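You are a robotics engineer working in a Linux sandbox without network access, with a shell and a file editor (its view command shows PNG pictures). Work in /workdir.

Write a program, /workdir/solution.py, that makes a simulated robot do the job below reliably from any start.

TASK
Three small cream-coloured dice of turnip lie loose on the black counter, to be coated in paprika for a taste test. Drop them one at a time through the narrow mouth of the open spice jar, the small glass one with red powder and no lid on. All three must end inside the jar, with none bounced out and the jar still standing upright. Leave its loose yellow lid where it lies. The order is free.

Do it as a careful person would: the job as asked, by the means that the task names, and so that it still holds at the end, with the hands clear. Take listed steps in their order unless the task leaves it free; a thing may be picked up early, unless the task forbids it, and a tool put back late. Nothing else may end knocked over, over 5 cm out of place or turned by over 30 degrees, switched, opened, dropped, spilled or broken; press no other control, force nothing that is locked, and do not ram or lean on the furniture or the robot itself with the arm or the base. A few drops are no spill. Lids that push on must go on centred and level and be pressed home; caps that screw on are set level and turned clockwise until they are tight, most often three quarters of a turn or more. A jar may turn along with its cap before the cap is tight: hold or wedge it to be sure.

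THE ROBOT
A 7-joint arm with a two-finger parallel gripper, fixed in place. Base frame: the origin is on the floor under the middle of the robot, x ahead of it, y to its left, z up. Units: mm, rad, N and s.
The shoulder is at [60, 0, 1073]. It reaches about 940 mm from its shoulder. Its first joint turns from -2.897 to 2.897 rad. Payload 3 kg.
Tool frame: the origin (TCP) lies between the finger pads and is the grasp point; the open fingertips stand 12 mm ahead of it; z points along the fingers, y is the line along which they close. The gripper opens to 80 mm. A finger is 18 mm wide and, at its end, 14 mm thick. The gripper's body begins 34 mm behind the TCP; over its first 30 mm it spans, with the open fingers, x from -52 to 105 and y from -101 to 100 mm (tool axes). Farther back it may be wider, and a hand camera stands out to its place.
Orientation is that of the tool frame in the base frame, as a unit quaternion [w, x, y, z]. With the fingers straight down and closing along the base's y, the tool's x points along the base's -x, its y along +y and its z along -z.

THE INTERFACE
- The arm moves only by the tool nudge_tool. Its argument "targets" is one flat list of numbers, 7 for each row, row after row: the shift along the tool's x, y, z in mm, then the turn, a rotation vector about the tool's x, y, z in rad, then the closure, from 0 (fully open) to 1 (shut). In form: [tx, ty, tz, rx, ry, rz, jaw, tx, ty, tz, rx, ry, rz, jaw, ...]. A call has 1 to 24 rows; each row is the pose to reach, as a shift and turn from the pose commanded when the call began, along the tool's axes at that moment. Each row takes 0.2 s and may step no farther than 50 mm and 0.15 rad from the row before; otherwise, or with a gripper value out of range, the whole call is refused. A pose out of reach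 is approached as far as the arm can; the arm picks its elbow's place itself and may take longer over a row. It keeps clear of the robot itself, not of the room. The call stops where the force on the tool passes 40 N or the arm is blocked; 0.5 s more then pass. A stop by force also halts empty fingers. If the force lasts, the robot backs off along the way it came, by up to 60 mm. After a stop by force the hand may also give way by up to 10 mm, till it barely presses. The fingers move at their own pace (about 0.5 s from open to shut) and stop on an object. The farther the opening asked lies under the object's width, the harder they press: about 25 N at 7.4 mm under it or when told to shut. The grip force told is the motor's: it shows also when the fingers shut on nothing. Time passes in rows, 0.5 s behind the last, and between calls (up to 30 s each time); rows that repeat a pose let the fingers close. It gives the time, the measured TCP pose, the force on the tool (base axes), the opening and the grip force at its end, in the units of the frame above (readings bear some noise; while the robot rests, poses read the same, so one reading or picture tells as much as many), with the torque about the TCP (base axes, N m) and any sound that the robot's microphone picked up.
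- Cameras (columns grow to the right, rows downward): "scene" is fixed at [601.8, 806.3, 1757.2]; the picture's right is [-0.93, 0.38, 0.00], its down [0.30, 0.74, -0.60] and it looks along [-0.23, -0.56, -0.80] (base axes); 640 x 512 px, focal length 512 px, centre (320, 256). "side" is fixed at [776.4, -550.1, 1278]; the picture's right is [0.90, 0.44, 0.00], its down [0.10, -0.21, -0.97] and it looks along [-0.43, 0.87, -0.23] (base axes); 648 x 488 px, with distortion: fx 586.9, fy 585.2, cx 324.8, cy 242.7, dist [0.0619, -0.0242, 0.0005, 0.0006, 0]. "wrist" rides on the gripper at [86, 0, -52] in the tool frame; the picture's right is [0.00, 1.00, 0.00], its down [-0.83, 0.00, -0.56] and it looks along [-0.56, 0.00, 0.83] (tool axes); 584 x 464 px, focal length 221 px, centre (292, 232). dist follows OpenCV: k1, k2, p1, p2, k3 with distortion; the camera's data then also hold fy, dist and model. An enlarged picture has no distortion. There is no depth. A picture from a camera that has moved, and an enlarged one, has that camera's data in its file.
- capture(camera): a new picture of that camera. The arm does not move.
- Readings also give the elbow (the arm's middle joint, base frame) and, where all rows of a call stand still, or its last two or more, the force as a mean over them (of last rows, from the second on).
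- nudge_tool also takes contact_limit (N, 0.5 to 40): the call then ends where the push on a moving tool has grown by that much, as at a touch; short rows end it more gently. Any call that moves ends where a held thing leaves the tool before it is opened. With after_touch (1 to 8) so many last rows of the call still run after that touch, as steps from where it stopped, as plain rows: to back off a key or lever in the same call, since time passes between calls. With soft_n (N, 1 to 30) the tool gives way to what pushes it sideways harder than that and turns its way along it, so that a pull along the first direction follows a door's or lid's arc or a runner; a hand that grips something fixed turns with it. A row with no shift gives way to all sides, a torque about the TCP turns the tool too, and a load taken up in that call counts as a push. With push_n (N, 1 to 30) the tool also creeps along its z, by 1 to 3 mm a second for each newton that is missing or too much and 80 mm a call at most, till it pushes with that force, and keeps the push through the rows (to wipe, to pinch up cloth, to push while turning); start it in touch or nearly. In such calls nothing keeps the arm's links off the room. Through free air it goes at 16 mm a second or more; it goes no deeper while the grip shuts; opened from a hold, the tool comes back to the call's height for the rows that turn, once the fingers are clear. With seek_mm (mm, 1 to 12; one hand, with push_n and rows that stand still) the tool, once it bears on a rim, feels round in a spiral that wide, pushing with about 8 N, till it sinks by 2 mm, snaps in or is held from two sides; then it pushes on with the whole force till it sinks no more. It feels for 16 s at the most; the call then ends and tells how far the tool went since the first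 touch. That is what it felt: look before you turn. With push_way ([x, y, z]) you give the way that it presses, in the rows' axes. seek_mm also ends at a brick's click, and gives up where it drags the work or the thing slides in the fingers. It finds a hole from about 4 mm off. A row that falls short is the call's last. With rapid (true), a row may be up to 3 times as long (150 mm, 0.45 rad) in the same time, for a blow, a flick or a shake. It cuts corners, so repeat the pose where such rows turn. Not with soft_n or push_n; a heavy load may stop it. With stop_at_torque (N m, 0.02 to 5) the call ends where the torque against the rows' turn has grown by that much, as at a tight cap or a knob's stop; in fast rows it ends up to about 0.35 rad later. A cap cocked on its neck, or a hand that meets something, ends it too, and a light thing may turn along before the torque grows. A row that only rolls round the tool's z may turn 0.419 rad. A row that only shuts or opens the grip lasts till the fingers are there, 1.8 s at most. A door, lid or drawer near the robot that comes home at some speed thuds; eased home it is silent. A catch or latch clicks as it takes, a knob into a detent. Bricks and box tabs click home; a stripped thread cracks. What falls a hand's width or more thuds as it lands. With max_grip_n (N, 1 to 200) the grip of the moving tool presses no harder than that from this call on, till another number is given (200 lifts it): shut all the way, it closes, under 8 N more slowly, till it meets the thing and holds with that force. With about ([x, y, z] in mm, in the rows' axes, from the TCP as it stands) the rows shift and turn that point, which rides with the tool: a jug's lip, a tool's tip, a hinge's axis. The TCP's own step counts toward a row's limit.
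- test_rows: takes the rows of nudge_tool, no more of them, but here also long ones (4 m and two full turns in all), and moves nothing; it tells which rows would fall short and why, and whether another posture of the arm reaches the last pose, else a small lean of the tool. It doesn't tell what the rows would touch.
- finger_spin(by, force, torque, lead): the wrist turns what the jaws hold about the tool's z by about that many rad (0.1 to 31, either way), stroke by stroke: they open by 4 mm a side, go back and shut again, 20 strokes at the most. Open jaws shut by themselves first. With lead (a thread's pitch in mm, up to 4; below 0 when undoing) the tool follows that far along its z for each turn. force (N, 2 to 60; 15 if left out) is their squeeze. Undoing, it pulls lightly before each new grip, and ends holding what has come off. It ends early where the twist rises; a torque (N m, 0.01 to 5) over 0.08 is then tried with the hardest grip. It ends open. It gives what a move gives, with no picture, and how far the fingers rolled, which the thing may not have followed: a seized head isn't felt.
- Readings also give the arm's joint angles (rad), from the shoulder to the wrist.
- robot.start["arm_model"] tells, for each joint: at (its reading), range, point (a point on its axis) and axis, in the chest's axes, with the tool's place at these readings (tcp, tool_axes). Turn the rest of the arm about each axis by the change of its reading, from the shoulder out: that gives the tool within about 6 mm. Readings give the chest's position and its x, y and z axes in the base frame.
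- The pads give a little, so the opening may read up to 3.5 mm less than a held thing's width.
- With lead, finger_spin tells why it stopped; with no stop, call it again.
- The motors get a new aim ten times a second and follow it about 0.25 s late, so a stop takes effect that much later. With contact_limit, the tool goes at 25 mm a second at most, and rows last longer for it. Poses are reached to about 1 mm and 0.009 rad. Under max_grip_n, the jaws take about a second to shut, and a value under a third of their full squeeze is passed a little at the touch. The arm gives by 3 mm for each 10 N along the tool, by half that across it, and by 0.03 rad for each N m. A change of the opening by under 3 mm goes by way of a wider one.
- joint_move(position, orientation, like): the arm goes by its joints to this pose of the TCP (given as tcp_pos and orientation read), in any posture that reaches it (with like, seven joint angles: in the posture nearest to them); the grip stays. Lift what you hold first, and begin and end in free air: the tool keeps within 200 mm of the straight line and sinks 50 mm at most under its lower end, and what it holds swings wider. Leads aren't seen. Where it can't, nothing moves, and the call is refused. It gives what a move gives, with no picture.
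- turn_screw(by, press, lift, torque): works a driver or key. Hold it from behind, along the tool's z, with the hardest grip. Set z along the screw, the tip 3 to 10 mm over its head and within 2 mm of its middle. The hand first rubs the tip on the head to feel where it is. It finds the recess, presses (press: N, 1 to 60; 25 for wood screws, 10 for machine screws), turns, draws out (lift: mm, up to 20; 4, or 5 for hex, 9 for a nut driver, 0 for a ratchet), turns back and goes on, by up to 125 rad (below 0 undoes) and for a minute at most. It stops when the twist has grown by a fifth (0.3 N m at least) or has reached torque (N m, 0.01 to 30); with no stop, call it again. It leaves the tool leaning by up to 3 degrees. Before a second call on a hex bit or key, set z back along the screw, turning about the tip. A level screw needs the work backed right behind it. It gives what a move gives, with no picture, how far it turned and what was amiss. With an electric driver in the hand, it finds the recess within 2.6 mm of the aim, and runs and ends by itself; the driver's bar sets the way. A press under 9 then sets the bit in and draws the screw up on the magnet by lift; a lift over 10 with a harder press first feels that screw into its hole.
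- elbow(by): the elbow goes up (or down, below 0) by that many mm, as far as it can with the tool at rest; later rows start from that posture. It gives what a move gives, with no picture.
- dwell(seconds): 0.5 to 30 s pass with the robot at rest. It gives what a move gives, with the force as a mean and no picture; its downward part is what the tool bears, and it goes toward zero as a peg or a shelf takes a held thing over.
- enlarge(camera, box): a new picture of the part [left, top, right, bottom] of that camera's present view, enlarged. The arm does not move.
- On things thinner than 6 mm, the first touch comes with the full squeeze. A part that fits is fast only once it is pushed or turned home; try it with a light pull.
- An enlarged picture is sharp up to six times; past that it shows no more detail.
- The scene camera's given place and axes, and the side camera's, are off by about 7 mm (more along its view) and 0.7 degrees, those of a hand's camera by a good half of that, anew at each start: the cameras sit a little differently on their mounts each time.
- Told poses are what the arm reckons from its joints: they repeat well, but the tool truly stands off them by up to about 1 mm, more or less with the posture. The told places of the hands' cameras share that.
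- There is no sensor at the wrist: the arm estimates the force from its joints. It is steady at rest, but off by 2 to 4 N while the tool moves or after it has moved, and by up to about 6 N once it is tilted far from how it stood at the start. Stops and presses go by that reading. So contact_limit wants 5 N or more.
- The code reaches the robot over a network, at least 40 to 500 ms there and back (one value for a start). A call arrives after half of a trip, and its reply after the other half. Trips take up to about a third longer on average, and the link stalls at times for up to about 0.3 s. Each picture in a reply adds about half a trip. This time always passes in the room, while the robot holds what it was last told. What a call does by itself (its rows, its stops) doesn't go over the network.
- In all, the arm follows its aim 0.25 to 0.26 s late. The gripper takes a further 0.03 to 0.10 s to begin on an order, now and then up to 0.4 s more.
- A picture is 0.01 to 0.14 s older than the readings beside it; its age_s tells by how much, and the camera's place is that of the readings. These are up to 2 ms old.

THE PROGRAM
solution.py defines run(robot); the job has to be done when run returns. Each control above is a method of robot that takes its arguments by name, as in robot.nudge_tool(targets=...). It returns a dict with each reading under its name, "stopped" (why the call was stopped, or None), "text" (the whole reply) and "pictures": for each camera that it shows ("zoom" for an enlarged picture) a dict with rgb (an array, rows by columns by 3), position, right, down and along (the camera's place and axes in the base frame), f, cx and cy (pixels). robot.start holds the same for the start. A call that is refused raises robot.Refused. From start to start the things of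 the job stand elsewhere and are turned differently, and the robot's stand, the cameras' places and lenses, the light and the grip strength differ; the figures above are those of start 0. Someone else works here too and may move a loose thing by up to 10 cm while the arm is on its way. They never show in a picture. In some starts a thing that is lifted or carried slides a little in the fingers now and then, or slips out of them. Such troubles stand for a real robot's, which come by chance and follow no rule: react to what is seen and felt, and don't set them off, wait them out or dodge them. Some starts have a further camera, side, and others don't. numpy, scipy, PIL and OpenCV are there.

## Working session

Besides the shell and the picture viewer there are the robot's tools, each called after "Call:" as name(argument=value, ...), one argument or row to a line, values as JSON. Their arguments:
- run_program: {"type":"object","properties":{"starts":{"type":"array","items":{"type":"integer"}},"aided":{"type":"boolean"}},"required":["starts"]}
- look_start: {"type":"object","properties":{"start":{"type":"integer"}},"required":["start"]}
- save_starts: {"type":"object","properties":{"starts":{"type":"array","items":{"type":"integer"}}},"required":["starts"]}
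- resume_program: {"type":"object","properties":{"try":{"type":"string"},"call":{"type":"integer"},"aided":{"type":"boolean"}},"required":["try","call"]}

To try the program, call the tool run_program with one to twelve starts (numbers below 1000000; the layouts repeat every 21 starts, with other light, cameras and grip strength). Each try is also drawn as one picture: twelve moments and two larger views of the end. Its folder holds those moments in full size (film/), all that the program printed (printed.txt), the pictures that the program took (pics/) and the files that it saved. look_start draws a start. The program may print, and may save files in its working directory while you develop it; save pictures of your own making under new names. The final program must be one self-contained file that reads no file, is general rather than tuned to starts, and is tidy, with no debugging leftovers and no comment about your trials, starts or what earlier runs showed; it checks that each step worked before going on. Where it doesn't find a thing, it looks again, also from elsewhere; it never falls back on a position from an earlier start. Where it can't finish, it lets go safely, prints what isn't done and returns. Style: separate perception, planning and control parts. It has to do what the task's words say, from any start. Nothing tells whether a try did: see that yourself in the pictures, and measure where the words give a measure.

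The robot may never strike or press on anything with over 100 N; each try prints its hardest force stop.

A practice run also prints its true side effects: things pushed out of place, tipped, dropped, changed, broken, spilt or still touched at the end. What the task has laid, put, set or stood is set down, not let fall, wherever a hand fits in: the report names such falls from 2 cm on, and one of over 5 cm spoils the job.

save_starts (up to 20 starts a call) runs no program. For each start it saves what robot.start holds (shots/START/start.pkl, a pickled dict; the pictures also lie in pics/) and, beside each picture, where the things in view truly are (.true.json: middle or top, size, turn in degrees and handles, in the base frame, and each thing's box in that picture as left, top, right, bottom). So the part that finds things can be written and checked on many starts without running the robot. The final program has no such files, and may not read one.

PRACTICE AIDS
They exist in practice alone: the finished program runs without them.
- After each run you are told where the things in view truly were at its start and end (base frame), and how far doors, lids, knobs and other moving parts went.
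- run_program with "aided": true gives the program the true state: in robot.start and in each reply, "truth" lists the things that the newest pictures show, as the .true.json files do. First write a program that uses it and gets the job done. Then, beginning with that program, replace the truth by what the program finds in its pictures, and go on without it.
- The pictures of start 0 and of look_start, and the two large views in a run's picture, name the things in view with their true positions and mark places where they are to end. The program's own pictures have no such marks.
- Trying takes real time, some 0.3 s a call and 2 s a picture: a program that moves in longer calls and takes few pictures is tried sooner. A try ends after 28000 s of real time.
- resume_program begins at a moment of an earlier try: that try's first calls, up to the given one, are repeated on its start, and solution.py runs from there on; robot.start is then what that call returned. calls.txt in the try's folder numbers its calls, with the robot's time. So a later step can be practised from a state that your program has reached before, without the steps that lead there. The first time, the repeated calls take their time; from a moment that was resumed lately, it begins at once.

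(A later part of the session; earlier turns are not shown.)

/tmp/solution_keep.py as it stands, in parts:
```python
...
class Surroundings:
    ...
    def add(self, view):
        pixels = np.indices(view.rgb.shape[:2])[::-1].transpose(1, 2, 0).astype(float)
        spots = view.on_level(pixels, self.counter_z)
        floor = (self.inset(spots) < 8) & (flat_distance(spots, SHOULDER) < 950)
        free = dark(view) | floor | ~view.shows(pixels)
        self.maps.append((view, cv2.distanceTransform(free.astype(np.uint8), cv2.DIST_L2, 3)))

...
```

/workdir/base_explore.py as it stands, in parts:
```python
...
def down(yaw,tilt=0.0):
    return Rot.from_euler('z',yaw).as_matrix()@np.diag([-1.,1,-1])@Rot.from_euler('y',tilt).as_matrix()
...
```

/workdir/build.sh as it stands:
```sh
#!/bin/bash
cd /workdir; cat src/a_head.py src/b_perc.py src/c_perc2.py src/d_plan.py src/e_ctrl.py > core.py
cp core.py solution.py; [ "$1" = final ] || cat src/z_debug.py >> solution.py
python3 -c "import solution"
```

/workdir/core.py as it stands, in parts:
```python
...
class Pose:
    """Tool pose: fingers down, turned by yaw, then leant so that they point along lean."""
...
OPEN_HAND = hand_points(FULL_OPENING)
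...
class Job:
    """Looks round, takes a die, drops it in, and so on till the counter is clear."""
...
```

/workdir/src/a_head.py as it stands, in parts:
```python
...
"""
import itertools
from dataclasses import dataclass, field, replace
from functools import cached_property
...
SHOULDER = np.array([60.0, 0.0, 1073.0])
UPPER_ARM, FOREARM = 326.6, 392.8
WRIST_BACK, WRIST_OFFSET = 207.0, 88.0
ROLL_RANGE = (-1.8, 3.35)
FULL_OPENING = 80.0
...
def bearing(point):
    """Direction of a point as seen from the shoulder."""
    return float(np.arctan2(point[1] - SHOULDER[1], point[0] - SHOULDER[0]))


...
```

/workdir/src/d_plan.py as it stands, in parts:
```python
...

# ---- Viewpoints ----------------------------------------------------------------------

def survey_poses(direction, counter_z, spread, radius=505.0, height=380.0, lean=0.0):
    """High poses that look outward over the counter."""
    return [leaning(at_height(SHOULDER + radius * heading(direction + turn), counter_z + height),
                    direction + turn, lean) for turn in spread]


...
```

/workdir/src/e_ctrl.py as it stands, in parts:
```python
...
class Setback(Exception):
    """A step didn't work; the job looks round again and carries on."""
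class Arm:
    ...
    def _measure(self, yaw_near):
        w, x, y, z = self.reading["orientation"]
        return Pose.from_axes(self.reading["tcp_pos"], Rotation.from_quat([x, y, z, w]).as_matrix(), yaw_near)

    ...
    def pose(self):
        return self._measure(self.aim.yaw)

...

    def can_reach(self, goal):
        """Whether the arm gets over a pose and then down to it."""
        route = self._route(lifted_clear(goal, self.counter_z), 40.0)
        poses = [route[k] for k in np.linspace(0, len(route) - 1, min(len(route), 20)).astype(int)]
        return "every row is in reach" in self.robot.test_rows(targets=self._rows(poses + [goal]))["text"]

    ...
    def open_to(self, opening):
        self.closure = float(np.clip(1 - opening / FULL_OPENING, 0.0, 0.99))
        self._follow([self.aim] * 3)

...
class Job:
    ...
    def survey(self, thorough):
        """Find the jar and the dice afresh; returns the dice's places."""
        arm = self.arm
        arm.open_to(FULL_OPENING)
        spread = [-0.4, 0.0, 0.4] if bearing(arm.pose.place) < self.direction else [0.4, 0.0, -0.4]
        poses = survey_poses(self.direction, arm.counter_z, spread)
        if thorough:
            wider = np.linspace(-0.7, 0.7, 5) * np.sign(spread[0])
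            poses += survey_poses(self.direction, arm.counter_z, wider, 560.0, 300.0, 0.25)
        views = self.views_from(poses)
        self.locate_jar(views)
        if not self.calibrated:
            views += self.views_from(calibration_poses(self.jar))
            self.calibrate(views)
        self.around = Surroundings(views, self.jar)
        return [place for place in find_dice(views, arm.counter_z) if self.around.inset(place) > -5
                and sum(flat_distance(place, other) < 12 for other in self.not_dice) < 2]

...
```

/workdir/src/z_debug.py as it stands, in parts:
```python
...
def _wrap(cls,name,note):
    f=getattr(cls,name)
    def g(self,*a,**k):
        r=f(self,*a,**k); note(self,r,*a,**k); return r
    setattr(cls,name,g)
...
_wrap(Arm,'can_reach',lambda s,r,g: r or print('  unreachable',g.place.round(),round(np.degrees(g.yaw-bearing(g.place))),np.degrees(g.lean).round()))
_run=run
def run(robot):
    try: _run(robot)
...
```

```bash
cd /workdir; cat core.py > solution.py; cat >> solution.py <<'E'

def run(robot):
    job=Job(robot); arm=job.arm
    def jm(p,like=None):
        k={} if like is None else dict(like=like)
        try:
            r=robot.joint_move(position=[float(v) for v in p.place], orientation=[float(v) for v in np.roll(Rotation.from_matrix(p.axes).as_quat(),1)],**k)
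            print('OK',p.place,p.yaw,r['joint angles'],r['t'],r['stopped']); return True
        except robot.Refused as e: print('no',p.place,p.yaw,e)
    for pl in ([330,300,1290],[380,100,1290],[400,0,1300],[300,-100,1400],[250,100,1450],[100,450,1250]):
        for yaw in (0,):
            if jm(Pose(np.array(pl,float),yaw)): return
E
```

```text
(no output)
```

Call:
run_program(
  starts=[46,25,32],
  aided=true,
)

```text
start 46: the program ran to its end; ended at 1 s after 6 calls; force stops 0; side effects: none; picture: runs/017_start46/film.png
truly, at the start (base frame, mm): turnip chunk middle [101.0, 706.0, 918.0], turned 38.0 degrees; paprika jar middle [204.0, 641.0, 960.0], turned 21.0 degrees; turnip chunk middle [6.0, 805.0, 917.0], turned 107.0 degrees; turnip chunk middle [202.0, 537.0, 918.0], turned 106.0 degrees
truly, at the end (base frame, mm): turnip chunk middle [101.0, 706.0, 918.0], turned 38.0 degrees; paprika jar middle [204.0, 641.0, 960.0], turned 21.0 degrees; turnip chunk middle [6.0, 805.0, 917.0], turned 107.0 degrees; turnip chunk middle [202.0, 537.0, 918.0], turned 106.0 degrees
no [ 330.  300. 1290.] 0 it found no way there; nothing moved
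no [ 380.  100. 1290.] 0 it found no way there; nothing moved
no [ 400.    0. 1300.] 0 it found no way there; nothing moved
no [ 300. -100. 1400.] 0 it found no way there; nothing moved
no [ 250.  100. 1450.] 0 it found no way there; nothing moved
no [ 100.  450. 1250.] 0 it found no way there; nothing moved

start 25: the program ran to its end; ended at 1 s after 6 calls; force stops 0; side effects: none; picture: runs/017_start25/film.png
truly, at the start (base frame, mm): turnip chunk middle [101.0, 706.0, 918.0], turned 38.0 degrees; paprika jar middle [204.0, 641.0, 960.0], turned 21.0 degrees; turnip chunk middle [6.0, 805.0, 917.0], turned 107.0 degrees; turnip chunk middle [202.0, 537.0, 918.0], turned 106.0 degrees
truly, at the end (base frame, mm): turnip chunk middle [101.0, 706.0, 918.0], turned 38.0 degrees; paprika jar middle [204.0, 641.0, 960.0], turned 21.0 degrees; turnip chunk middle [6.0, 805.0, 917.0], turned 107.0 degrees; turnip chunk middle [202.0, 537.0, 918.0], turned 106.0 degrees
no [ 330.  300. 1290.] 0 it found no way there; nothing moved
no [ 380.  100. 1290.] 0 it found no way there; nothing moved
no [ 400.    0. 1300.] 0 it found no way there; nothing moved
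no [ 300. -100. 1400.] 0 it found no way there; nothing moved
no [ 250.  100. 1450.] 0 it found no way there; nothing moved
no [ 100.  450. 1250.] 0 it found no way there; nothing moved

start 32: the program ran to its end; ended at 7 s after 4 calls; force stops 0; side effects: none; picture: runs/017_start32/film.png
truly, at the start (base frame, mm): turnip chunk middle [15.0, 619.0, 918.0], turned 161.0 degrees; paprika jar middle [132.0, 511.0, 960.0], turned 138.0 degrees; turnip chunk middle [145.0, 709.0, 917.0], turned -120.0 degrees; turnip chunk middle [104.0, 563.0, 918.0], turned -123.0 degrees
truly, at the end (base frame, mm): turnip chunk middle [15.0, 619.0, 918.0], turned 161.0 degrees; paprika jar middle [132.0, 511.0, 960.0], turned 138.0 degrees; turnip chunk middle [145.0, 709.0, 917.0], turned -120.0 degrees; turnip chunk middle [104.0, 563.0, 918.0], turned -123.0 degrees
no [ 330.  300. 1290.] 0 it found no way there; nothing moved
no [ 380.  100. 1290.] 0 it found no way there; nothing moved
no [ 400.    0. 1300.] 0 it found no way there; nothing moved
OK [ 300. -100. 1400.] 0 [0.134, -0.735, -0.232, 1.817, -0.173, 2.044, -0.119] 7.0 None
```

Call:
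save_starts(
  starts=[100,101,102,103,104,105,106,107,108,109,110,111,112,113,114,115,116,117,118,119],
)

```text
shots/100: start.pkl, pics/000_scene.true.json, pics/000_wrist.true.json, pics/000_side.true.json
shots/101: start.pkl, pics/000_scene.true.json, pics/000_wrist.true.json, pics/000_side.true.json
shots/102: start.pkl, pics/000_scene.true.json, pics/000_wrist.true.json, pics/000_side.true.json
shots/103: start.pkl, pics/000_scene.true.json, pics/000_wrist.true.json, pics/000_side.true.json
shots/104: start.pkl, pics/000_scene.true.json, pics/000_wrist.true.json, pics/000_side.true.json
shots/105: start.pkl, pics/000_scene.true.json, pics/000_wrist.true.json, pics/000_side.true.json
shots/106: start.pkl, pics/000_scene.true.json, pics/000_wrist.true.json, pics/000_side.true.json
shots/107: start.pkl, pics/000_scene.true.json, pics/000_wrist.true.json, pics/000_side.true.json
shots/108: start.pkl, pics/000_scene.true.json, pics/000_wrist.true.json, pics/000_side.true.json
shots/109: start.pkl, pics/000_scene.true.json, pics/000_wrist.true.json, pics/000_side.true.json
shots/110: start.pkl, pics/000_scene.true.json, pics/000_wrist.true.json, pics/000_side.true.json
shots/111: start.pkl, pics/000_scene.true.json, pics/000_wrist.true.json, pics/000_side.true.json
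shots/112: start.pkl, pics/000_scene.true.json, pics/000_wrist.true.json, pics/000_side.true.json
shots/113: start.pkl, pics/000_scene.true.json, pics/000_wrist.true.json, pics/000_side.true.json
shots/114: start.pkl, pics/000_scene.true.json, pics/000_wrist.true.json, pics/000_side.true.json
shots/115: start.pkl, pics/000_scene.true.json, pics/000_wrist.true.json, pics/000_side.true.json
shots/116: start.pkl, pics/000_scene.true.json, pics/000_wrist.true.json, pics/000_side.true.json
shots/117: start.pkl, pics/000_scene.true.json, pics/000_wrist.true.json, pics/000_side.true.json
shots/118: start.pkl, pics/000_scene.true.json, pics/000_wrist.true.json, pics/000_side.true.json
shots/119: start.pkl, pics/000_scene.true.json, pics/000_wrist.true.json, pics/000_side.true.json
```

Call:
save_starts(
  starts=[120,121,122,123,124,125,126,127,128,129,130,131,132,133,134,135,136,137,138,139],
)

```text
shots/120: start.pkl, pics/000_scene.true.json, pics/000_wrist.true.json, pics/000_side.true.json
shots/121: start.pkl, pics/000_scene.true.json, pics/000_wrist.true.json, pics/000_side.true.json
shots/122: start.pkl, pics/000_scene.true.json, pics/000_wrist.true.json, pics/000_side.true.json
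shots/123: start.pkl, pics/000_scene.true.json, pics/000_wrist.true.json, pics/000_side.true.json
shots/124: start.pkl, pics/000_scene.true.json, pics/000_wrist.true.json, pics/000_side.true.json
shots/125: start.pkl, pics/000_scene.true.json, pics/000_wrist.true.json, pics/000_side.true.json
shots/126: start.pkl, pics/000_scene.true.json, pics/000_wrist.true.json, pics/000_side.true.json
shots/127: start.pkl, pics/000_scene.true.json, pics/000_wrist.true.json, pics/000_side.true.json
shots/128: start.pkl, pics/000_scene.true.json, pics/000_wrist.true.json, pics/000_side.true.json
shots/129: start.pkl, pics/000_scene.true.json, pics/000_wrist.true.json, pics/000_side.true.json
shots/130: start.pkl, pics/000_scene.true.json, pics/000_wrist.true.json, pics/000_side.true.json
shots/131: start.pkl, pics/000_scene.true.json, pics/000_wrist.true.json, pics/000_side.true.json
shots/132: start.pkl, pics/000_scene.true.json, pics/000_wrist.true.json, pics/000_side.true.json
shots/133: start.pkl, pics/000_scene.true.json, pics/000_wrist.true.json, pics/000_side.true.json
shots/134: start.pkl, pics/000_scene.true.json, pics/000_wrist.true.json, pics/000_side.true.json
shots/135: start.pkl, pics/000_scene.true.json, pics/000_wrist.true.json, pics/000_side.true.json
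shots/136: start.pkl, pics/000_scene.true.json, pics/000_wrist.true.json, pics/000_side.true.json
shots/137: start.pkl, pics/000_scene.true.json, pics/000_wrist.true.json, pics/000_side.true.json
shots/138: start.pkl, pics/000_scene.true.json, pics/000_wrist.true.json, pics/000_side.true.json
shots/139: start.pkl, pics/000_scene.true.json, pics/000_wrist.true.json, pics/000_side.true.json
```

Call:
save_starts(
  starts=[140,141,142,143,144,145,146,147,148,149,150,151,152,153,154,155,156,157,158,159],
)

```text
shots/140: start.pkl, pics/000_scene.true.json, pics/000_wrist.true.json, pics/000_side.true.json
shots/141: start.pkl, pics/000_scene.true.json, pics/000_wrist.true.json, pics/000_side.true.json
shots/142: start.pkl, pics/000_scene.true.json, pics/000_wrist.true.json, pics/000_side.true.json
shots/143: start.pkl, pics/000_scene.true.json, pics/000_wrist.true.json, pics/000_side.true.json
shots/144: start.pkl, pics/000_scene.true.json, pics/000_wrist.true.json, pics/000_side.true.json
shots/145: start.pkl, pics/000_scene.true.json, pics/000_wrist.true.json, pics/000_side.true.json
shots/146: start.pkl, pics/000_scene.true.json, pics/000_wrist.true.json, pics/000_side.true.json
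shots/147: start.pkl, pics/000_scene.true.json, pics/000_wrist.true.json, pics/000_side.true.json
shots/148: start.pkl, pics/000_scene.true.json, pics/000_wrist.true.json, pics/000_side.true.json
shots/149: start.pkl, pics/000_scene.true.json, pics/000_wrist.true.json, pics/000_side.true.json
shots/150: start.pkl, pics/000_scene.true.json, pics/000_wrist.true.json, pics/000_side.true.json
shots/151: start.pkl, pics/000_scene.true.json, pics/000_wrist.true.json, pics/000_side.true.json
shots/152: start.pkl, pics/000_scene.true.json, pics/000_wrist.true.json, pics/000_side.true.json
shots/153: start.pkl, pics/000_scene.true.json, pics/000_wrist.true.json, pics/000_side.true.json
shots/154: start.pkl, pics/000_scene.true.json, pics/000_wrist.true.json, pics/000_side.true.json
shots/155: start.pkl, pics/000_scene.true.json, pics/000_wrist.true.json, pics/000_side.true.json
shots/156: start.pkl, pics/000_scene.true.json, pics/000_wrist.true.json, pics/000_side.true.json
shots/157: start.pkl, pics/000_scene.true.json, pics/000_wrist.true.json, pics/000_side.true.json
shots/158: start.pkl, pics/000_scene.true.json, pics/000_wrist.true.json, pics/000_side.true.json
shots/159: start.pkl, pics/000_scene.true.json, pics/000_wrist.true.json, pics/000_side.true.json
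```

View /workdir/runs/017_start32/film.png

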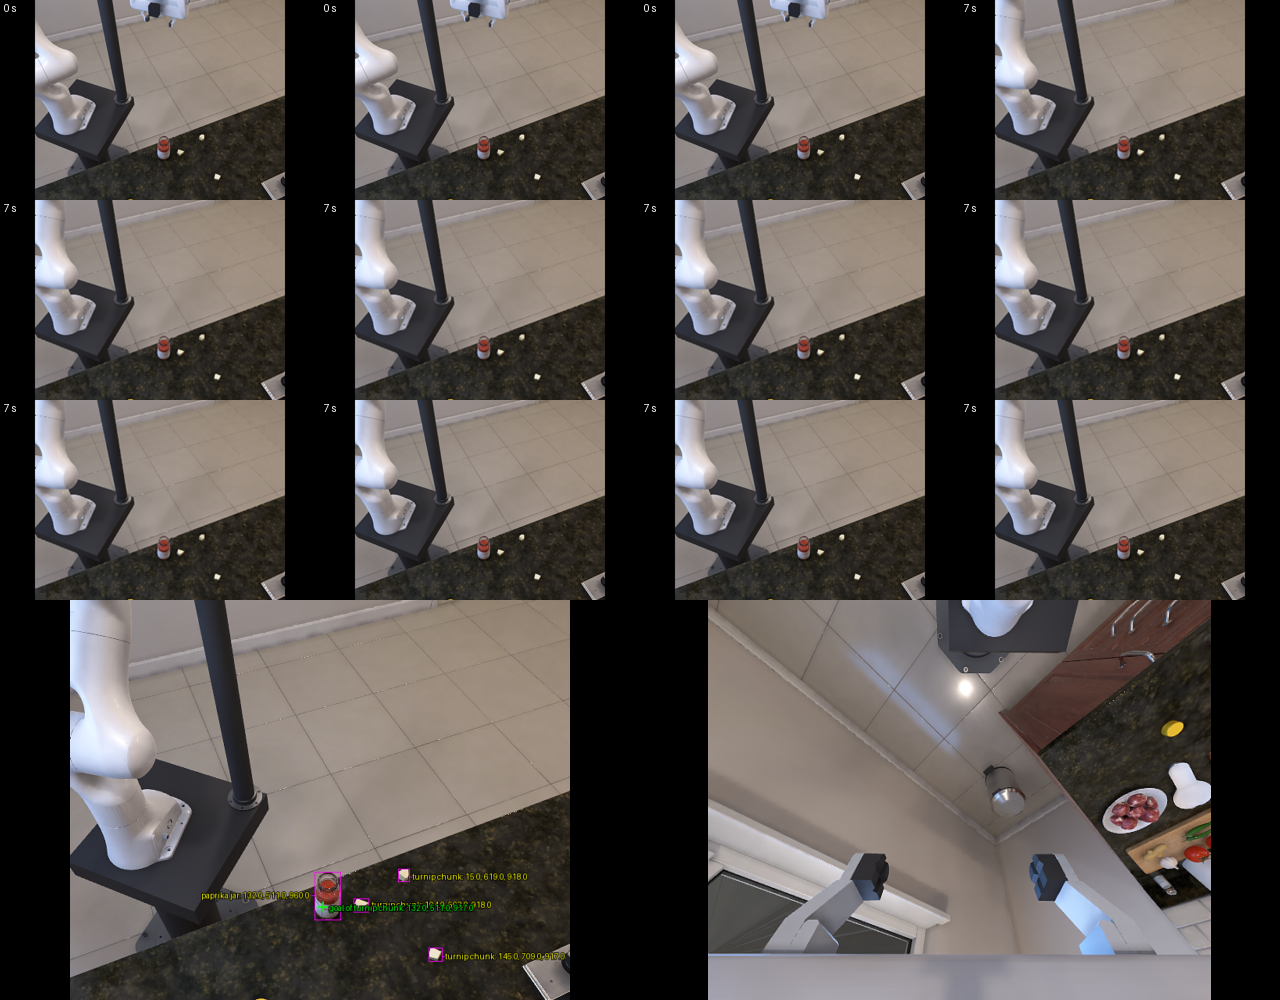

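```bash
cd /workdir; cat > fk.py <<'E'
import pickle,glob,numpy as np
from scipy.spatial.transform import Rotation as R
def load(s): return pickle.load(open(f'/workdir/shots/{s}/start.pkl','rb'))
M=load(0)['arm_model']
def fk(q,M=M):
    P=np.array(M['point'])+[0,0,1073.];A=np.array(M['axis']);tcp=np.array(M['tcp'])+[0,0,1073.];T=np.array(M['tool_axes']).T
    for i in range(7):
        r=R.from_rotvec(A[i]*(q[i]-M['at'][i])).as_matrix()
        P[i+1:]=(P[i+1:]-P[i])@r.T+P[i];A[i+1:]=A[i+1:]@r.T;tcp=r@(tcp-P[i])+P[i];T=r@T
    return P,A,tcp,T
if __name__=='__main__':
    for s in sorted(int(x.split('/')[-1]) for x in glob.glob('/workdir/shots/*')):
        d=load(s);q=d['joint angles'];e=np.array(d['elbow']);t=np.array(d['tcp_pos'])
        u=(t-e)[:2];u/=np.linalg.norm(u);m=np.array([-170,170])-e[:2];left=u[0]*m[1]-u[1]*m[0]
        if left<150 or abs(q[2])>0.5 or t[1]<100 or abs(q[4])>0.3: print(s,s%21,t.round(),e.round(),np.round(q,2),'mast left',round(left),'fkerr',np.linalg.norm(fk(q)[2]-t).round(1))
E
python3 fk.py
```

```text
10 10 [ -91.  475. 1232.] [   8.    7. 1395.] [ 1.14 -0.25  0.65  1.88  0.15  1.47  1.75] mast left 140 fkerr 0.7
13 13 [-158.  379. 1256.] [ -95.  -81. 1349.] [ 0.84 -0.71  0.85  1.96  0.51  1.68  1.62] mast left 40 fkerr 0.3
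15 15 [-206.  355. 1290.] [-106.  -82. 1342.] [ 0.81 -0.74  0.89  1.82  0.57  1.8   1.7 ] mast left 6 fkerr 1.0
19 19 [-161.  377. 1272.] [ -95.  -77. 1350.] [ 0.83 -0.7   0.85  1.91  0.51  1.72  1.63] mast left 38 fkerr 0.8
20 20 [ 383.   93. 1322.] [-5.700e+01 -1.000e+00  1.378e+03] [ 0.09 -0.62  0.12  2.    0.07  1.76  0.2 ] mast left 191 fkerr 0.5
22 1 [ -59.  482. 1232.] [ -11.    6. 1392.] [ 0.88 -0.31  0.8   1.88  0.22  1.49  1.63] mast left 142 fkerr 0.1
25 4 [-203.  357. 1288.] [-105.  -82. 1343.] [ 0.82 -0.73  0.89  1.83  0.56  1.79  1.69] mast left 8 fkerr 0.5
27 6 [   5.  479. 1251.] [ -19.    5. 1390.] [ 0.75 -0.36  0.77  1.86  0.24  1.54  1.48] mast left 159 fkerr 0.7
31 10 [  -9.  432. 1230.] [ -46.  -43. 1379.] [ 0.86 -0.52  0.67  2.05  0.31  1.52  1.44] mast left 140 fkerr 0.4
32 11 [-193.  362. 1227.] [ -83.  -96. 1350.] [ 0.96 -0.69  0.87  2.03  0.51  1.6   1.72] mast left 23 fkerr 0.6
35 14 [ -93.  476. 1201.] [   4.    6. 1395.] [ 1.11 -0.26  0.69  1.95  0.17  1.4   1.74] mast left 137 fkerr 0.6
46 4 [-163.  351. 1201.] [-144. -114. 1302.] [ 0.79 -0.94  0.88  2.14  0.68  1.68  1.5 ] mast left 14 fkerr 0.2
102 18 [ 456.   95. 1266.] [  -6.   -3. 1393.] [ 0.14 -0.46  0.07  2.03  0.03  1.57  0.2 ] mast left 203 fkerr 0.7
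104 20 [ 441.   76. 1233.] [ -30.    0. 1387.] [ 0.08 -0.53  0.09  2.18  0.04  1.49  0.15] mast left 190 fkerr 0.7
106 1 [ -79.  452. 1243.] [   6.  -18. 1395.] [ 1.2  -0.33  0.56  1.92  0.17  1.5   1.72] mast left 140 fkerr 0.5
112 7 [  21.  410. 1240.] [ -34.  -61. 1380.] [ 0.95 -0.55  0.53  2.09  0.27  1.54  1.41] mast left 162 fkerr 0.8
113 8 [-170.  489. 1290.] [ 155.  237. 1276.] [ 0.9   1.    2.08  1.45 -0.99  2.06 -3.63] mast left 252 fkerr 0.3
114 9 [-209.  519. 1201.] [  10.   92. 1382.] [ 2.18  0.07 -0.14  1.65  0.01  1.42  2.04] mast left 125 fkerr 0.5
134 8 [-191.  372. 1283.] [ -61.  -71. 1368.] [ 0.98 -0.58  0.84  1.85  0.42  1.7   1.78] mast left 37 fkerr 0.4
135 9 [ -75.  413. 1240.] [  14.  -56. 1391.] [ 1.36 -0.44  0.42  2.04  0.17  1.5   1.73] mast left 139 fkerr 0.7
136 10 [-128.  468. 1233.] [  10.   10. 1396.] [ 1.21 -0.23  0.65  1.85  0.14  1.47  1.84] mast left 126 fkerr 0.6
137 11 [ -71.  480. 1201.] [ -25.    2. 1388.] [ 0.82 -0.35  0.88  1.96  0.26  1.42  1.62] mast left 128 fkerr 0.2
140 14 [-145.  462. 1233.] [  33.   18. 1398.] [ 1.63 -0.18  0.32  1.85  0.06  1.47  1.94] mast left 132 fkerr 0.8
141 15 [-262.  408. 1202.] [-173.  -47. 1297.] [ 0.52 -0.89  1.16  1.83  0.81  1.72  1.63] mast left -45 fkerr 0.6
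147 0 [ 436.  -64. 1287.] [ -26.   -5. 1388.] [-0.04 -0.52 -0.09  2.03 -0.05  1.63 -0.12] mast left 156 fkerr 0.7
148 1 [  -5.  439. 1281.] [ -48.  -24. 1380.] [ 0.74 -0.5   0.72  1.87  0.32  1.65  1.42] mast left 139 fkerr 0.6
149 2 [-154.  538. 1282.] [  12.  104. 1379.] [ 2.2   0.1  -0.27  1.4   0.03  1.64  1.93] mast left 146 fkerr 1.1
150 3 [-112.  450. 1201.] [  27.  -10. 1398.] [ 1.48 -0.27  0.4   2.01  0.11  1.39  1.84] mast left 137 fkerr 0.4
151 4 [-177.  486. 1201.] [  16.   46. 1393.] [ 1.23 -0.1   0.76  1.82  0.07  1.4   1.97] mast left 121 fkerr 0.5
```

```bash
cd /workdir; cat > t_mast.py <<'E'
from fk import *
import core
def body(q):
    P,A,tcp,T=fk(q)
    pts=[]
    def cap(a,b,r,n=8):
        for s in np.linspace(0,1,n): pts.append([*(a+(b-a)*s),r])
    cap(P[1],P[2],70); cap(P[3]-60*A[3],P[3]+60*A[3],62,3)
    f0=P[4]-384*A[4]
    cap(f0,f0+200*A[4],62); cap(f0+200*A[4],P[4],100); cap(P[4],P[6],60,3); cap(P[6]-70*A[6],P[6]+100*A[6],60,4)
    pts=np.array(pts); h=tcp+core.OPEN_HAND[::6]@T.T
    return np.vstack([pts,np.c_[h,np.full(len(h),5.)]]),tcp,T,len(pts)
def clear(q):
    B,tcp,T,n=body(q);rad=np.hypot(B[:,0]+170,B[:,1]-170)
    mast=np.hypot(np.maximum(rad-27,0),np.maximum(B[:,2]-1560,0))-B[:,3]
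    head=np.hypot(np.maximum(rad-135,0),np.maximum(abs(B[:,2]-1575)-65,0))-B[:,3]
    H=B[n:,:3]; own=min(np.linalg.norm(H-b[:3],axis=1).min()-b[3] for b in B[:11])
    return mast.min(),head.min(),own,(np.hypot(B[:,0],B[:,1])+B[:,3]).max(),(-0.707*(B[:,1]-B[:,0])+B[:,3]).max(),(B[:,2]+B[:,3]).max(),tcp
def show(W):
    for a,b in zip(W[:-1],W[1:]):
        c=[clear(np.array(a)+(np.array(b)-a)*s) for s in np.linspace(0,1,11)]
        t=np.array([x[-1] for x in c]);d=t[-1]-t[0];d/=np.linalg.norm(d);off=np.linalg.norm(np.cross(t-t[0],d),axis=1).max()
        print(np.round(b,2),'mast',[round(x[0]) for x in c[::2]],'head',round(min(x[1] for x in c)),'own',round(min(x[2] for x in c)),'rad',round(max(x[3] for x in c)),'wall',round(max(x[4] for x in c)),'top',round(max(x[5] for x in c)),'tcp',t[-1].round(),'off',round(off))
if __name__=='__main__':
    for s in (46,141,134):
        q=load(s)['joint angles'];print(s)
        show([q,[0.8,-0.8,1.6,1.9,0.8,1.4,1.6],[0.8,-0.8,2.0,1.4,0.8,1.4,1.6],[0.8,-0.7,1.8,0.7,0.5,1.6,1.2],[0.8,-0.7,0.0,0.8,0.0,2.0,0.5],[0.8,-0.15,0,1.7,0,1.6,0]])
E
python3 t_mast.py
```

```text
46
[ 0.8 -0.8  1.6  1.9  0.8  1.4  1.6] mast [-100, -77, -36, 3, 40, 75] head 2 own 294 rad 629 wall 116 top 1508 tcp [-455.  247. 1038.] off 38
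[ 0.8 -0.8  2.   1.4  0.8  1.4  1.6] mast [75, 109, 140, 160, 162, 164] head 125 own 329 rad 747 wall 116 top 1407 tcp [-640.  -32. 1055.] off 27
[ 0.8 -0.7  1.8  0.7  0.5  1.6  1.2] mast [164, 160, 155, 151, 147, 144] head 125 own 302 rad 762 wall 116 top 1641 tcp [-625.  -95. 1407.] off 29
[ 0.8 -0.7  0.   0.8  0.   2.   0.5] mast [144, 148, 139, 70, 124, 157] head -30 own 256 rad 715 wall 166 top 1876 tcp [  87.   28. 1730.] off 224
[ 0.8  -0.15  0.    1.7   0.    1.6   0.  ] mast [157, 145, 137, 134, 137, 146] head 49 own 256 rad 608 wall 166 top 1877 tcp [ 410.  361. 1281.] off 108
141
[ 0.8 -0.8  1.6  1.9  0.8  1.4  1.6] mast [-51, -28, -4, 22, 48, 75] head 6 own 290 rad 629 wall 116 top 1509 tcp [-455.  247. 1038.] off 23
[ 0.8 -0.8  2.   1.4  0.8  1.4  1.6] mast [75, 109, 140, 160, 162, 164] head 125 own 329 rad 747 wall 116 top 1407 tcp [-640.  -32. 1055.] off 27
[ 0.8 -0.7  1.8  0.7  0.5  1.6  1.2] mast [164, 160, 155, 151, 147, 144] head 125 own 302 rad 762 wall 116 top 1641 tcp [-625.  -95. 1407.] off 29
[ 0.8 -0.7  0.   0.8  0.   2.   0.5] mast [144, 148, 139, 70, 124, 157] head -30 own 256 rad 715 wall 166 top 1876 tcp [  87.   28. 1730.] off 224
[ 0.8  -0.15  0.    1.7   0.    1.6   0.  ] mast [157, 145, 137, 134, 137, 146] head 49 own 256 rad 608 wall 166 top 1877 tcp [ 410.  361. 1281.] off 108
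134
[ 0.8 -0.8  1.6  1.9  0.8  1.4  1.6] mast [-100, -94, -44, 1, 41, 75] head -80 own 291 rad 629 wall 146 top 1590 tcp [-455.  247. 1038.] off 40
[ 0.8 -0.8  2.   1.4  0.8  1.4  1.6] mast [75, 109, 140, 160, 162, 164] head 125 own 329 rad 747 wall 116 top 1407 tcp [-640.  -32. 1055.] off 27
[ 0.8 -0.7  1.8  0.7  0.5  1.6  1.2] mast [164, 160, 155, 151, 147, 144] head 125 own 302 rad 762 wall 116 top 1641 tcp [-625.  -95. 1407.] off 29
[ 0.8 -0.7  0.   0.8  0.   2.   0.5] mast [144, 148, 139, 70, 124, 157] head -30 own 256 rad 715 wall 166 top 1876 tcp [  87.   28. 1730.] off 224
[ 0.8  -0.15  0.    1.7   0.    1.6   0.  ] mast [157, 145, 137, 134, 137, 146] head 49 own 256 rad 608 wall 166 top 1877 tcp [ 410.  361. 1281.] off 108
```

```bash
cd /workdir; cat > t_mast2.py <<'E'
from t_mast import *
starts=[load(s)['joint angles'] for s in (46,141,134,25)]
home=[0.9,-0.15,0,1.7,0,1.6,0]
def seg(a,b,n=6):
    return [clear(np.array(a)+(np.array(b)-a)*s) for s in np.linspace(0,1,n+1)[1:]]
def cost(W):
    c=0
    for q in starts[::2]:
        for i,x in enumerate(seg(q,W[0],3)):
            c+=0.5*max(0,[-30,15,50][i]-x[0])+0.3*max(0,[-50,0,30][i]-x[1])
    allc=seg(W[0],W[1])+seg(W[1],W[2])+seg(W[2],home)
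    a=np.array([x[:6] for x in allc]);t=np.array([x[6] for x in allc])
    c+=2*max(0,60-a[:,0].min())+2*max(0,45-a[:,1].min())+2*max(0,110-a[:,2].min())+0.3*max(0,a[:-3,3].max()-480)+0.5*max(0,a[:,4].max()-330)+max(0,1200-t[:,2].min())+0.1*max(0,a[:,5].max()-1800)
    V=np.vstack([starts[0],W,home]); c+=4*np.linalg.norm(np.diff(V,axis=0),axis=1).sum()
    rng=np.array(M['range']); c+=100*(np.maximum(0,rng[:,0]+.25-W)+np.maximum(0,W-rng[:,1]+.25)).sum()
    return c
rs=np.random.RandomState(0)
W=np.array([[0.8,-0.9,1.3,1.8,0.8,1.5,1.5],[0.8,-1.0,0.9,1.3,0.6,1.6,1.2],[0.8,-0.9,0.0,1.3,0.0,2.0,0.5]]);b=cost(W)
import time;t0=time.time()
while time.time()-t0<200:
    V=W+rs.randn(3,7)*(rs.rand(3,7)<0.2)*rs.choice([0.05,0.15,0.3]);c=cost(V)
    if c<b:W,b=V,c
print(b,W.round(2).tolist())
show([starts[0],*W,home])
for q in starts[1:]: show([q,W[0]])
E
python3 t_mast2.py
```

```text
15.011642117240722 [[1.37, -1.16, 1.18, 1.99, 0.5, 1.92, 1.19], [1.44, -1.34, 0.31, 1.42, 0.33, 1.94, 0.72], [1.31, -1.17, -0.02, 1.41, 0.2, 1.87, 0.53]]
[ 1.37 -1.16  1.18  1.99  0.5   1.92  1.19] mast [-100, -68, -8, 50, 80, 120] head 2 own 257 rad 495 wall 272 top 1508 tcp [-344.   57. 1142.] off 38
[ 1.44 -1.34  0.31  1.42  0.33  1.94  0.72] mast [120, 128, 129, 130, 148, 189] head 40 own 257 rad 495 wall 315 top 1706 tcp [-175. -111. 1560.] off 75
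[ 1.31 -1.17 -0.02  1.41  0.2   1.87  0.53] mast [189, 173, 161, 160, 170, 188] head 45 own 273 rad 452 wall 315 top 1782 tcp [  18.  -15. 1635.] off 15
[ 0.9  -0.15  0.    1.7   0.    1.6   0.  ] mast [188, 168, 174, 159, 141, 141] head 41 own 274 rad 604 wall 290 top 1799 tcp [ 373.  394. 1281.] off 119
[ 1.37 -1.16  1.18  1.99  0.5   1.92  1.19] mast [-51, -7, 39, 88, 102, 120] head 6 own 257 rad 589 wall 272 top 1509 tcp [-344.   57. 1142.] off 41
[ 1.37 -1.16  1.18  1.99  0.5   1.92  1.19] mast [-100, -77, -5, 65, 92, 120] head -80 own 257 rad 525 wall 272 top 1590 tcp [-344.   57. 1142.] off 44
[ 1.37 -1.16  1.18  1.99  0.5   1.92  1.19] mast [-100, -53, 10, 71, 94, 120] head -85 own 257 rad 517 wall 272 top 1595 tcp [-344.   57. 1142.] off 40
```

```bash
cd /workdir; python3 - <<'E'
import re
p='src/a_head.py'; s=open(p).read()
s=s.replace('''UPPER_ARM, FOREARM = 326.6, 392.8
''','''MAST = np.array([-170.0, 170.0, 0.0])  # the post on the robot's stand
UPPER_ARM, FOREARM = 326.6, 392.8
''')
open(p,'w').write(s)
p='src/d_plan.py'; s=open(p).read()
s=s.replace('''# ---- Viewpoints ---''','''# ---- Postures ------------------------------------------------------------------------

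ROUND_THE_MAST = [(1.35, -1.1, 1.2, 1.9, 0.5, 1.9, 1.2),  # back off it,
                  (1.4, -1.35, 0.3, 1.4, 0.3, 1.9, 0.7),  # lift the hand behind the shoulder
                  (1.3, -1.2, 0.0, 1.4, 0.2, 1.9, 0.5)]  # and bring it over the shoulder


def ready_postures(direction, elbow, place):
    """Joint angles that lead to the working posture: elbow up, in front of the mast, fingers down."""
    forearm = (place - elbow) * [1, 1, 0]
    behind_mast = np.cross(forearm / np.linalg.norm(forearm), MAST - elbow)[2] < 80 and place[0] < 0
    return ROUND_THE_MAST * int(behind_mast) + [(min(direction, 1.2), -0.15, 0.0, 1.7, 0.0, 1.6, 0.0)]


def tool_at(arm_model, joints):
    """The tool's place, from the chest, and its turn at given joint angles."""
    place = np.array(arm_model["tcp"], float)
    axes = Rotation.from_matrix(np.transpose(arm_model["tool_axes"]))
    for k in reversed(range(len(joints))):
        turn = Rotation.from_rotvec((joints[k] - arm_model["at"][k]) * np.array(arm_model["axis"][k]))
        place, axes = turn.apply(place - arm_model["point"][k]) + arm_model["point"][k], turn * axes
    return place, axes


# ---- Viewpoints ---''')
open(p,'w').write(s)
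p='src/e_ctrl.py'; s=open(p).read()
s=s.replace('''    def can_reach(self, goal):''','''    def get_ready(self, direction):
        """Take up the working posture, facing a direction."""
        start = self.robot.start
        for joints in ready_postures(direction, np.array(self.reading["elbow"]), self.pose.place):
            place, turn = tool_at(start["arm_model"], joints)
            try:
                self.reading = self.robot.joint_move(position=(place + start["chest position"]).tolist(),
                                                     orientation=np.roll(turn.as_quat(), 1).tolist(),
                                                     like=list(joints))
            except self.robot.Refused:
                continue
            self.aim = self._measure(bearing(self.reading["tcp_pos"]))
        if np.abs(np.subtract(self.reading["joint angles"], joints)).max() > 0.5:
            raise Setback("the arm did not get into its working posture")

    def can_reach(self, goal):''')
open(p,'w').write(s)
E
./build.sh; cat > /tmp/tm.py <<'E'
import sys; sys.path.insert(0,'/workdir')
from t_mast import *
for s in (46,0,113):
    d=load(s); 
    for q in core.ready_postures(1.5,np.array(d['elbow']),np.array(d['tcp_pos'])):
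        p,r=core.tool_at(d['arm_model'],q); print(s,(p+d['chest position']).round(1),fk(q)[2].round(1),abs(r.as_matrix()-fk(q)[3]).max().round(4))
d=load(46); show([d['joint angles']]+core.ready_postures(1.5,np.array(d['elbow']),np.array(d['tcp_pos'])))
d=load(113); show([d['joint angles']]+core.ready_postures(1.5,np.array(d['elbow']),np.array(d['tcp_pos'])))
E
python3 /tmp/tm.py
cat core.py > solution.py; cat >> solution.py <<'E'

def run(robot):
    job=Job(robot); arm=job.arm
    jm=robot.joint_move
    class Rb:
        def __getattr__(s,n): return getattr(robot,n)
        def joint_move(s,**k):
            try: r=jm(**k)
            except robot.Refused as e: print('refused',k['like'],e); raise
            print(r['t'],r['joint angles'],r['stopped'],r['ft_force']); return r
    arm.robot=Rb()
    try: arm.get_ready(job.direction)
    except Setback as e: print(e)
    print(round(job.direction,2),[arm.can_reach(p) for p in survey_poses(job.direction,910,[-.4,0,.4])])
E
```

```text
46 [-373.8   50.6 1156.4] [-374.    50.8 1156.3] 0.0002
46 [-172.8 -110.  1575.2] [-173.  -109.8 1575.2] 0.0002
46 [   3.7  -36.9 1629.6] [   3.6  -36.8 1629.6] 0.0001
46 [ 242.4  468.5 1280.7] [ 242.3  468.6 1280.6] 0.0001
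0 [ 242.3  468.6 1280.6] [ 242.3  468.6 1280.6] 0.0
113 [ 242.   468.8 1280.6] [ 242.3  468.6 1280.6] 0.0002
[ 1.35 -1.1   1.2   1.9   0.5   1.9   1.2 ] mast [-100, -66, -4, 63, 103, 149] head 2 own 261 rad 511 wall 263 top 1508 tcp [-374.   51. 1156.] off 41
[ 1.4  -1.35  0.3   1.4   0.3   1.9   0.7 ] mast [149, 146, 135, 128, 142, 189] head 28 own 261 rad 511 wall 303 top 1710 tcp [-173. -110. 1575.] off 80
[ 1.3 -1.2  0.   1.4  0.2  1.9  0.5] mast [189, 179, 171, 171, 179, 189] head 56 own 269 rad 456 wall 303 top 1775 tcp [   4.  -37. 1630.] off 11
[ 1.2  -0.15  0.    1.7   0.    1.6   0.  ] mast [189, 156, 165, 148, 153, 131] head 27 own 269 rad 589 wall 293 top 1800 tcp [ 242.  469. 1281.] off 110
[ 1.2  -0.15  0.    1.7   0.    1.6   0.  ] mast [154, 135, 130, 104, 104, 131] head 51 own 269 rad 679 wall 146 top 1597 tcp [ 242.  469. 1281.] off 181
```

Call:
run_program(
  starts=[46,141,134,15,113,151],
  aided=true,
)

```text
start 46: the program ran to its end; ended at 8 s after 7 calls; force stops 0; side effects: none; picture: runs/021_start46/film.png
truly, at the start (base frame, mm): turnip chunk middle [101.0, 706.0, 918.0], turned 38.0 degrees; paprika jar middle [204.0, 641.0, 960.0], turned 21.0 degrees; turnip chunk middle [6.0, 805.0, 917.0], turned 107.0 degrees; turnip chunk middle [202.0, 537.0, 918.0], turned 106.0 degrees
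truly, at the end (base frame, mm): turnip chunk middle [101.0, 706.0, 918.0], turned 38.0 degrees; paprika jar middle [204.0, 641.0, 960.0], turned 21.0 degrees; turnip chunk middle [6.0, 805.0, 917.0], turned 107.0 degrees; turnip chunk middle [202.0, 537.0, 918.0], turned 106.0 degrees; lid middle [410.0, 481.0, 919.0], turned -45.0 degrees
refused [1.35, -1.1, 1.2, 1.9, 0.5, 1.9, 1.2] it found no way there; nothing moved
3.3 [1.902, -1.108, 0.614, 1.4, -0.192, 1.878, 1.091] None [4.5, -2.3, -0.2]
5.1 [1.314, -1.197, 0.003, 1.396, 0.195, 1.902, 0.508] None [2.6, -1.9, -1.1]
7.8 [1.185, -0.152, 0.012, 1.703, 0.003, 1.595, -0.005] None [-0.7, -0.7, -0.7]
1.4 [True, True, True]

start 141: the program ran to its end; ended at 12 s after 7 calls; force stops 0; side effects: none; picture: runs/021_start141/film.png
truly, at the start (base frame, mm): turnip chunk middle [126.0, 677.0, 918.0], turned -21.0 degrees; paprika jar middle [147.0, 530.0, 960.0], turned -83.0 degrees; turnip chunk middle [2.0, 827.0, 917.0], turned -71.0 degrees; turnip chunk middle [292.0, 624.0, 918.0], turned 155.0 degrees
truly, at the end (base frame, mm): turnip chunk middle [126.0, 677.0, 918.0], turned -21.0 degrees; paprika jar middle [147.0, 530.0, 960.0], turned -83.0 degrees; turnip chunk middle [2.0, 827.0, 917.0], turned -71.0 degrees; turnip chunk middle [292.0, 624.0, 918.0], turned 155.0 degrees; lid middle [375.0, 516.0, 919.0], turned -45.0 degrees
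2.5 [1.354, -1.096, 1.201, 1.901, 0.496, 1.895, 1.208] None [-1.1, 0.1, 0.0]
5.0 [1.384, -1.358, 0.284, 1.401, 0.319, 1.904, 0.688] None [-2.4, 1.4, 0.0]
7.2 [1.307, -1.199, 0.007, 1.396, 0.192, 1.904, 0.508] None [-0.9, -1.8, -0.5]
10.6 [1.18, -0.154, 0.019, 1.705, 0.002, 1.597, 0.0] None [1.5, -0.5, 0.0]
1.44 [True, True, False]

start 134: the program ran to its end; ended at 11 s after 7 calls; force stops 0; side effects: none; picture: runs/021_start134/film.png
truly, at the start (base frame, mm): turnip chunk middle [142.0, 656.0, 918.0], turned -162.0 degrees; paprika jar middle [191.0, 603.0, 960.0], turned -49.0 degrees; turnip chunk middle [90.0, 589.0, 917.0], turned -122.0 degrees; turnip chunk middle [308.0, 397.0, 918.0], turned -55.0 degrees
truly, at the end (base frame, mm): turnip chunk middle [142.0, 656.0, 918.0], turned -162.0 degrees; paprika jar middle [191.0, 603.0, 960.0], turned -49.0 degrees; turnip chunk middle [90.0, 589.0, 917.0], turned -122.0 degrees; turnip chunk middle [308.0, 397.0, 918.0], turned -55.0 degrees; lid middle [375.0, 516.0, 919.0], turned -45.0 degrees
2.6 [1.347, -1.098, 1.199, 1.897, 0.499, 1.902, 1.201] None [0.3, 0.4, -0.9]
5.8 [1.381, -1.349, 0.29, 1.393, 0.316, 1.911, 0.688] None [0.0, 0.2, -2.4]
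7.6 [1.307, -1.199, 0.002, 1.401, 0.199, 1.899, 0.503] None [0.8, 0.2, -1.5]
10.4 [1.176, -0.15, 0.023, 1.702, 0.003, 1.597, -0.002] None [1.6, 0.0, -1.1]
1.37 [True, True, True]

start 15: the program ran to its end; ended at 10 s after 7 calls; force stops 0; side effects: none; picture: runs/021_start15/film.png
truly, at the start (base frame, mm): turnip chunk middle [126.0, 677.0, 918.0], turned -21.0 degrees; paprika jar middle [147.0, 530.0, 960.0], turned -83.0 degrees; turnip chunk middle [2.0, 827.0, 917.0], turned -71.0 degrees; turnip chunk middle [292.0, 624.0, 918.0], turned 155.0 degrees
truly, at the end (base frame, mm): turnip chunk middle [126.0, 677.0, 918.0], turned -21.0 degrees; paprika jar middle [147.0, 530.0, 960.0], turned -83.0 degrees; turnip chunk middle [2.0, 827.0, 917.0], turned -71.0 degrees; turnip chunk middle [292.0, 624.0, 918.0], turned 155.0 degrees; lid middle [375.0, 516.0, 919.0], turned -45.0 degrees
2.6 [1.356, -1.087, 1.199, 1.902, 0.496, 1.894, 1.208] None [0.8, -0.2, -0.7]
4.9 [1.382, -1.351, 0.286, 1.395, 0.318, 1.906, 0.689] None [2.9, -0.4, -0.8]
7.0 [1.306, -1.201, 0.003, 1.4, 0.192, 1.899, 0.501] None [2.4, 0.9, -1.9]
9.5 [1.178, -0.15, 0.019, 1.702, 0.003, 1.6, -0.002] None [0.1, 0.0, 1.7]
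1.38 [True, True, True]

start 113: the program ran to its end; ended at 7 s after 4 calls; force stops 0; side effects: none; picture: runs/021_start113/film.png
truly, at the start (base frame, mm): turnip chunk middle [143.0, 656.0, 918.0], turned -162.0 degrees; paprika jar middle [191.0, 602.0, 960.0], turned -49.0 degrees; turnip chunk middle [91.0, 589.0, 917.0], turned -122.0 degrees; turnip chunk middle [308.0, 397.0, 918.0], turned -55.0 degrees
truly, at the end (base frame, mm): turnip chunk middle [143.0, 656.0, 918.0], turned -162.0 degrees; paprika jar middle [191.0, 602.0, 960.0], turned -49.0 degrees; turnip chunk middle [91.0, 589.0, 917.0], turned -122.0 degrees; turnip chunk middle [308.0, 397.0, 918.0], turned -55.0 degrees; lid middle [375.0, 516.0, 919.0], turned -45.0 degrees
5.9 [1.162, -0.148, 0.033, 1.696, 0.005, 1.602, -0.003] None [-1.0, 2.3, 1.0]
1.37 [True, True, True]

start 151: the program ran to its end; ended at 5 s after 4 calls; force stops 0; side effects: none; picture: runs/021_start151/film.png
truly, at the start (base frame, mm): turnip chunk middle [102.0, 705.0, 918.0], turned 38.0 degrees; paprika jar middle [204.0, 641.0, 960.0], turned 21.0 degrees; turnip chunk middle [6.0, 805.0, 917.0], turned 107.0 degrees; turnip chunk middle [202.0, 537.0, 918.0], turned 106.0 degrees
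truly, at the end (base frame, mm): turnip chunk middle [102.0, 705.0, 918.0], turned 38.0 degrees; paprika jar middle [204.0, 641.0, 960.0], turned 21.0 degrees; turnip chunk middle [6.0, 805.0, 917.0], turned 107.0 degrees; turnip chunk middle [202.0, 537.0, 918.0], turned 106.0 degrees; lid middle [410.0, 481.0, 919.0], turned -45.0 degrees
3.8 [1.162, -0.15, 0.031, 1.702, 0.009, 1.599, -0.009] None [0.5, 0.2, 0.6]
1.39 [True, True, True]
```

```bash
cd /workdir; python3 - <<'E'
p='src/d_plan.py'; s=open(p).read()
a=s.index('ROUND_THE_MAST = ['); b=s.index('def tool_at')
s=s[:a]+'''ROUND_THE_MAST = [(1.35, -1.1, 1.2, 1.9, 0.5, 1.9, 1.2),  # the hand goes behind the shoulder,
                  (1.4, -1.35, 0.3, 1.4, 0.3, 1.9, 0.7),  # up,
                  (1.3, -1.2, 0.0, 1.4, 0.2, 1.9, 0.5)]  # and over the shoulder


def ready_postures(direction, joints, elbow, place):
    """Joint angles that lead to the working posture: elbow up, in front of the mast, fingers down."""
    ready = (min(direction, 1.2), -0.15, 0.0, 1.7, 0.0, 1.6, 0.0)
    forearm = (place - elbow) * [1, 1, 0]
    mast_to_the_left = np.cross(forearm / np.linalg.norm(forearm), MAST - elbow)[2]
    if mast_to_the_left > 80 or place[0] > 0:
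        return [ready]
    backed_off = np.add(joints, [0.0, 0.0, 0.35, 0.0, 0.0, 0.0, 0.0])
    return [backed_off, *ROUND_THE_MAST, ready]


'''+s[b:]
open(p,'w').write(s)
p='src/e_ctrl.py'; s=open(p).read()
a=s.index('    def get_ready'); b=s.index('    def can_reach')
s=s[:a]+'''    def get_ready(self, direction):
        """Take up the working posture, facing a direction; a waypoint that is refused is left out."""
        start = self.robot.start
        postures = ready_postures(direction, self.reading["joint angles"], self.reading["elbow"], self.pose.place)
        for joints in postures:
            place, turn = tool_at(start["arm_model"], joints)
            with contextlib.suppress(self.robot.Refused):
                self.reading = self.robot.joint_move(position=(place + start["chest position"]).tolist(),
                                                     orientation=np.roll(turn.as_quat(), 1).tolist(),
                                                     like=[float(angle) for angle in joints])
                self.aim = self._measure(bearing(self.reading["tcp_pos"]))

'''+s[b:]
s=s.replace('''        arm.open_to(FULL_OPENING)
        spread =''','''        arm.open_to(FULL_OPENING)
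        if not self.calibrated:
            arm.get_ready(self.direction)
        spread =''')
open(p,'w').write(s)
p='src/a_head.py'; s=open(p).read()
s=s.replace('import itertools\n','import contextlib\nimport itertools\n')
open(p,'w').write(s)
p='src/z_debug.py'; s=open(p).read()
s=s.replace("_run=run\n","_wrap(Arm,'get_ready',lambda s,r,d: print('  ready t',s.reading['t'],s.reading['joint angles']))\n_run=run\n")
open(p,'w').write(s)
E
./build.sh
```

```text
(no output)
```

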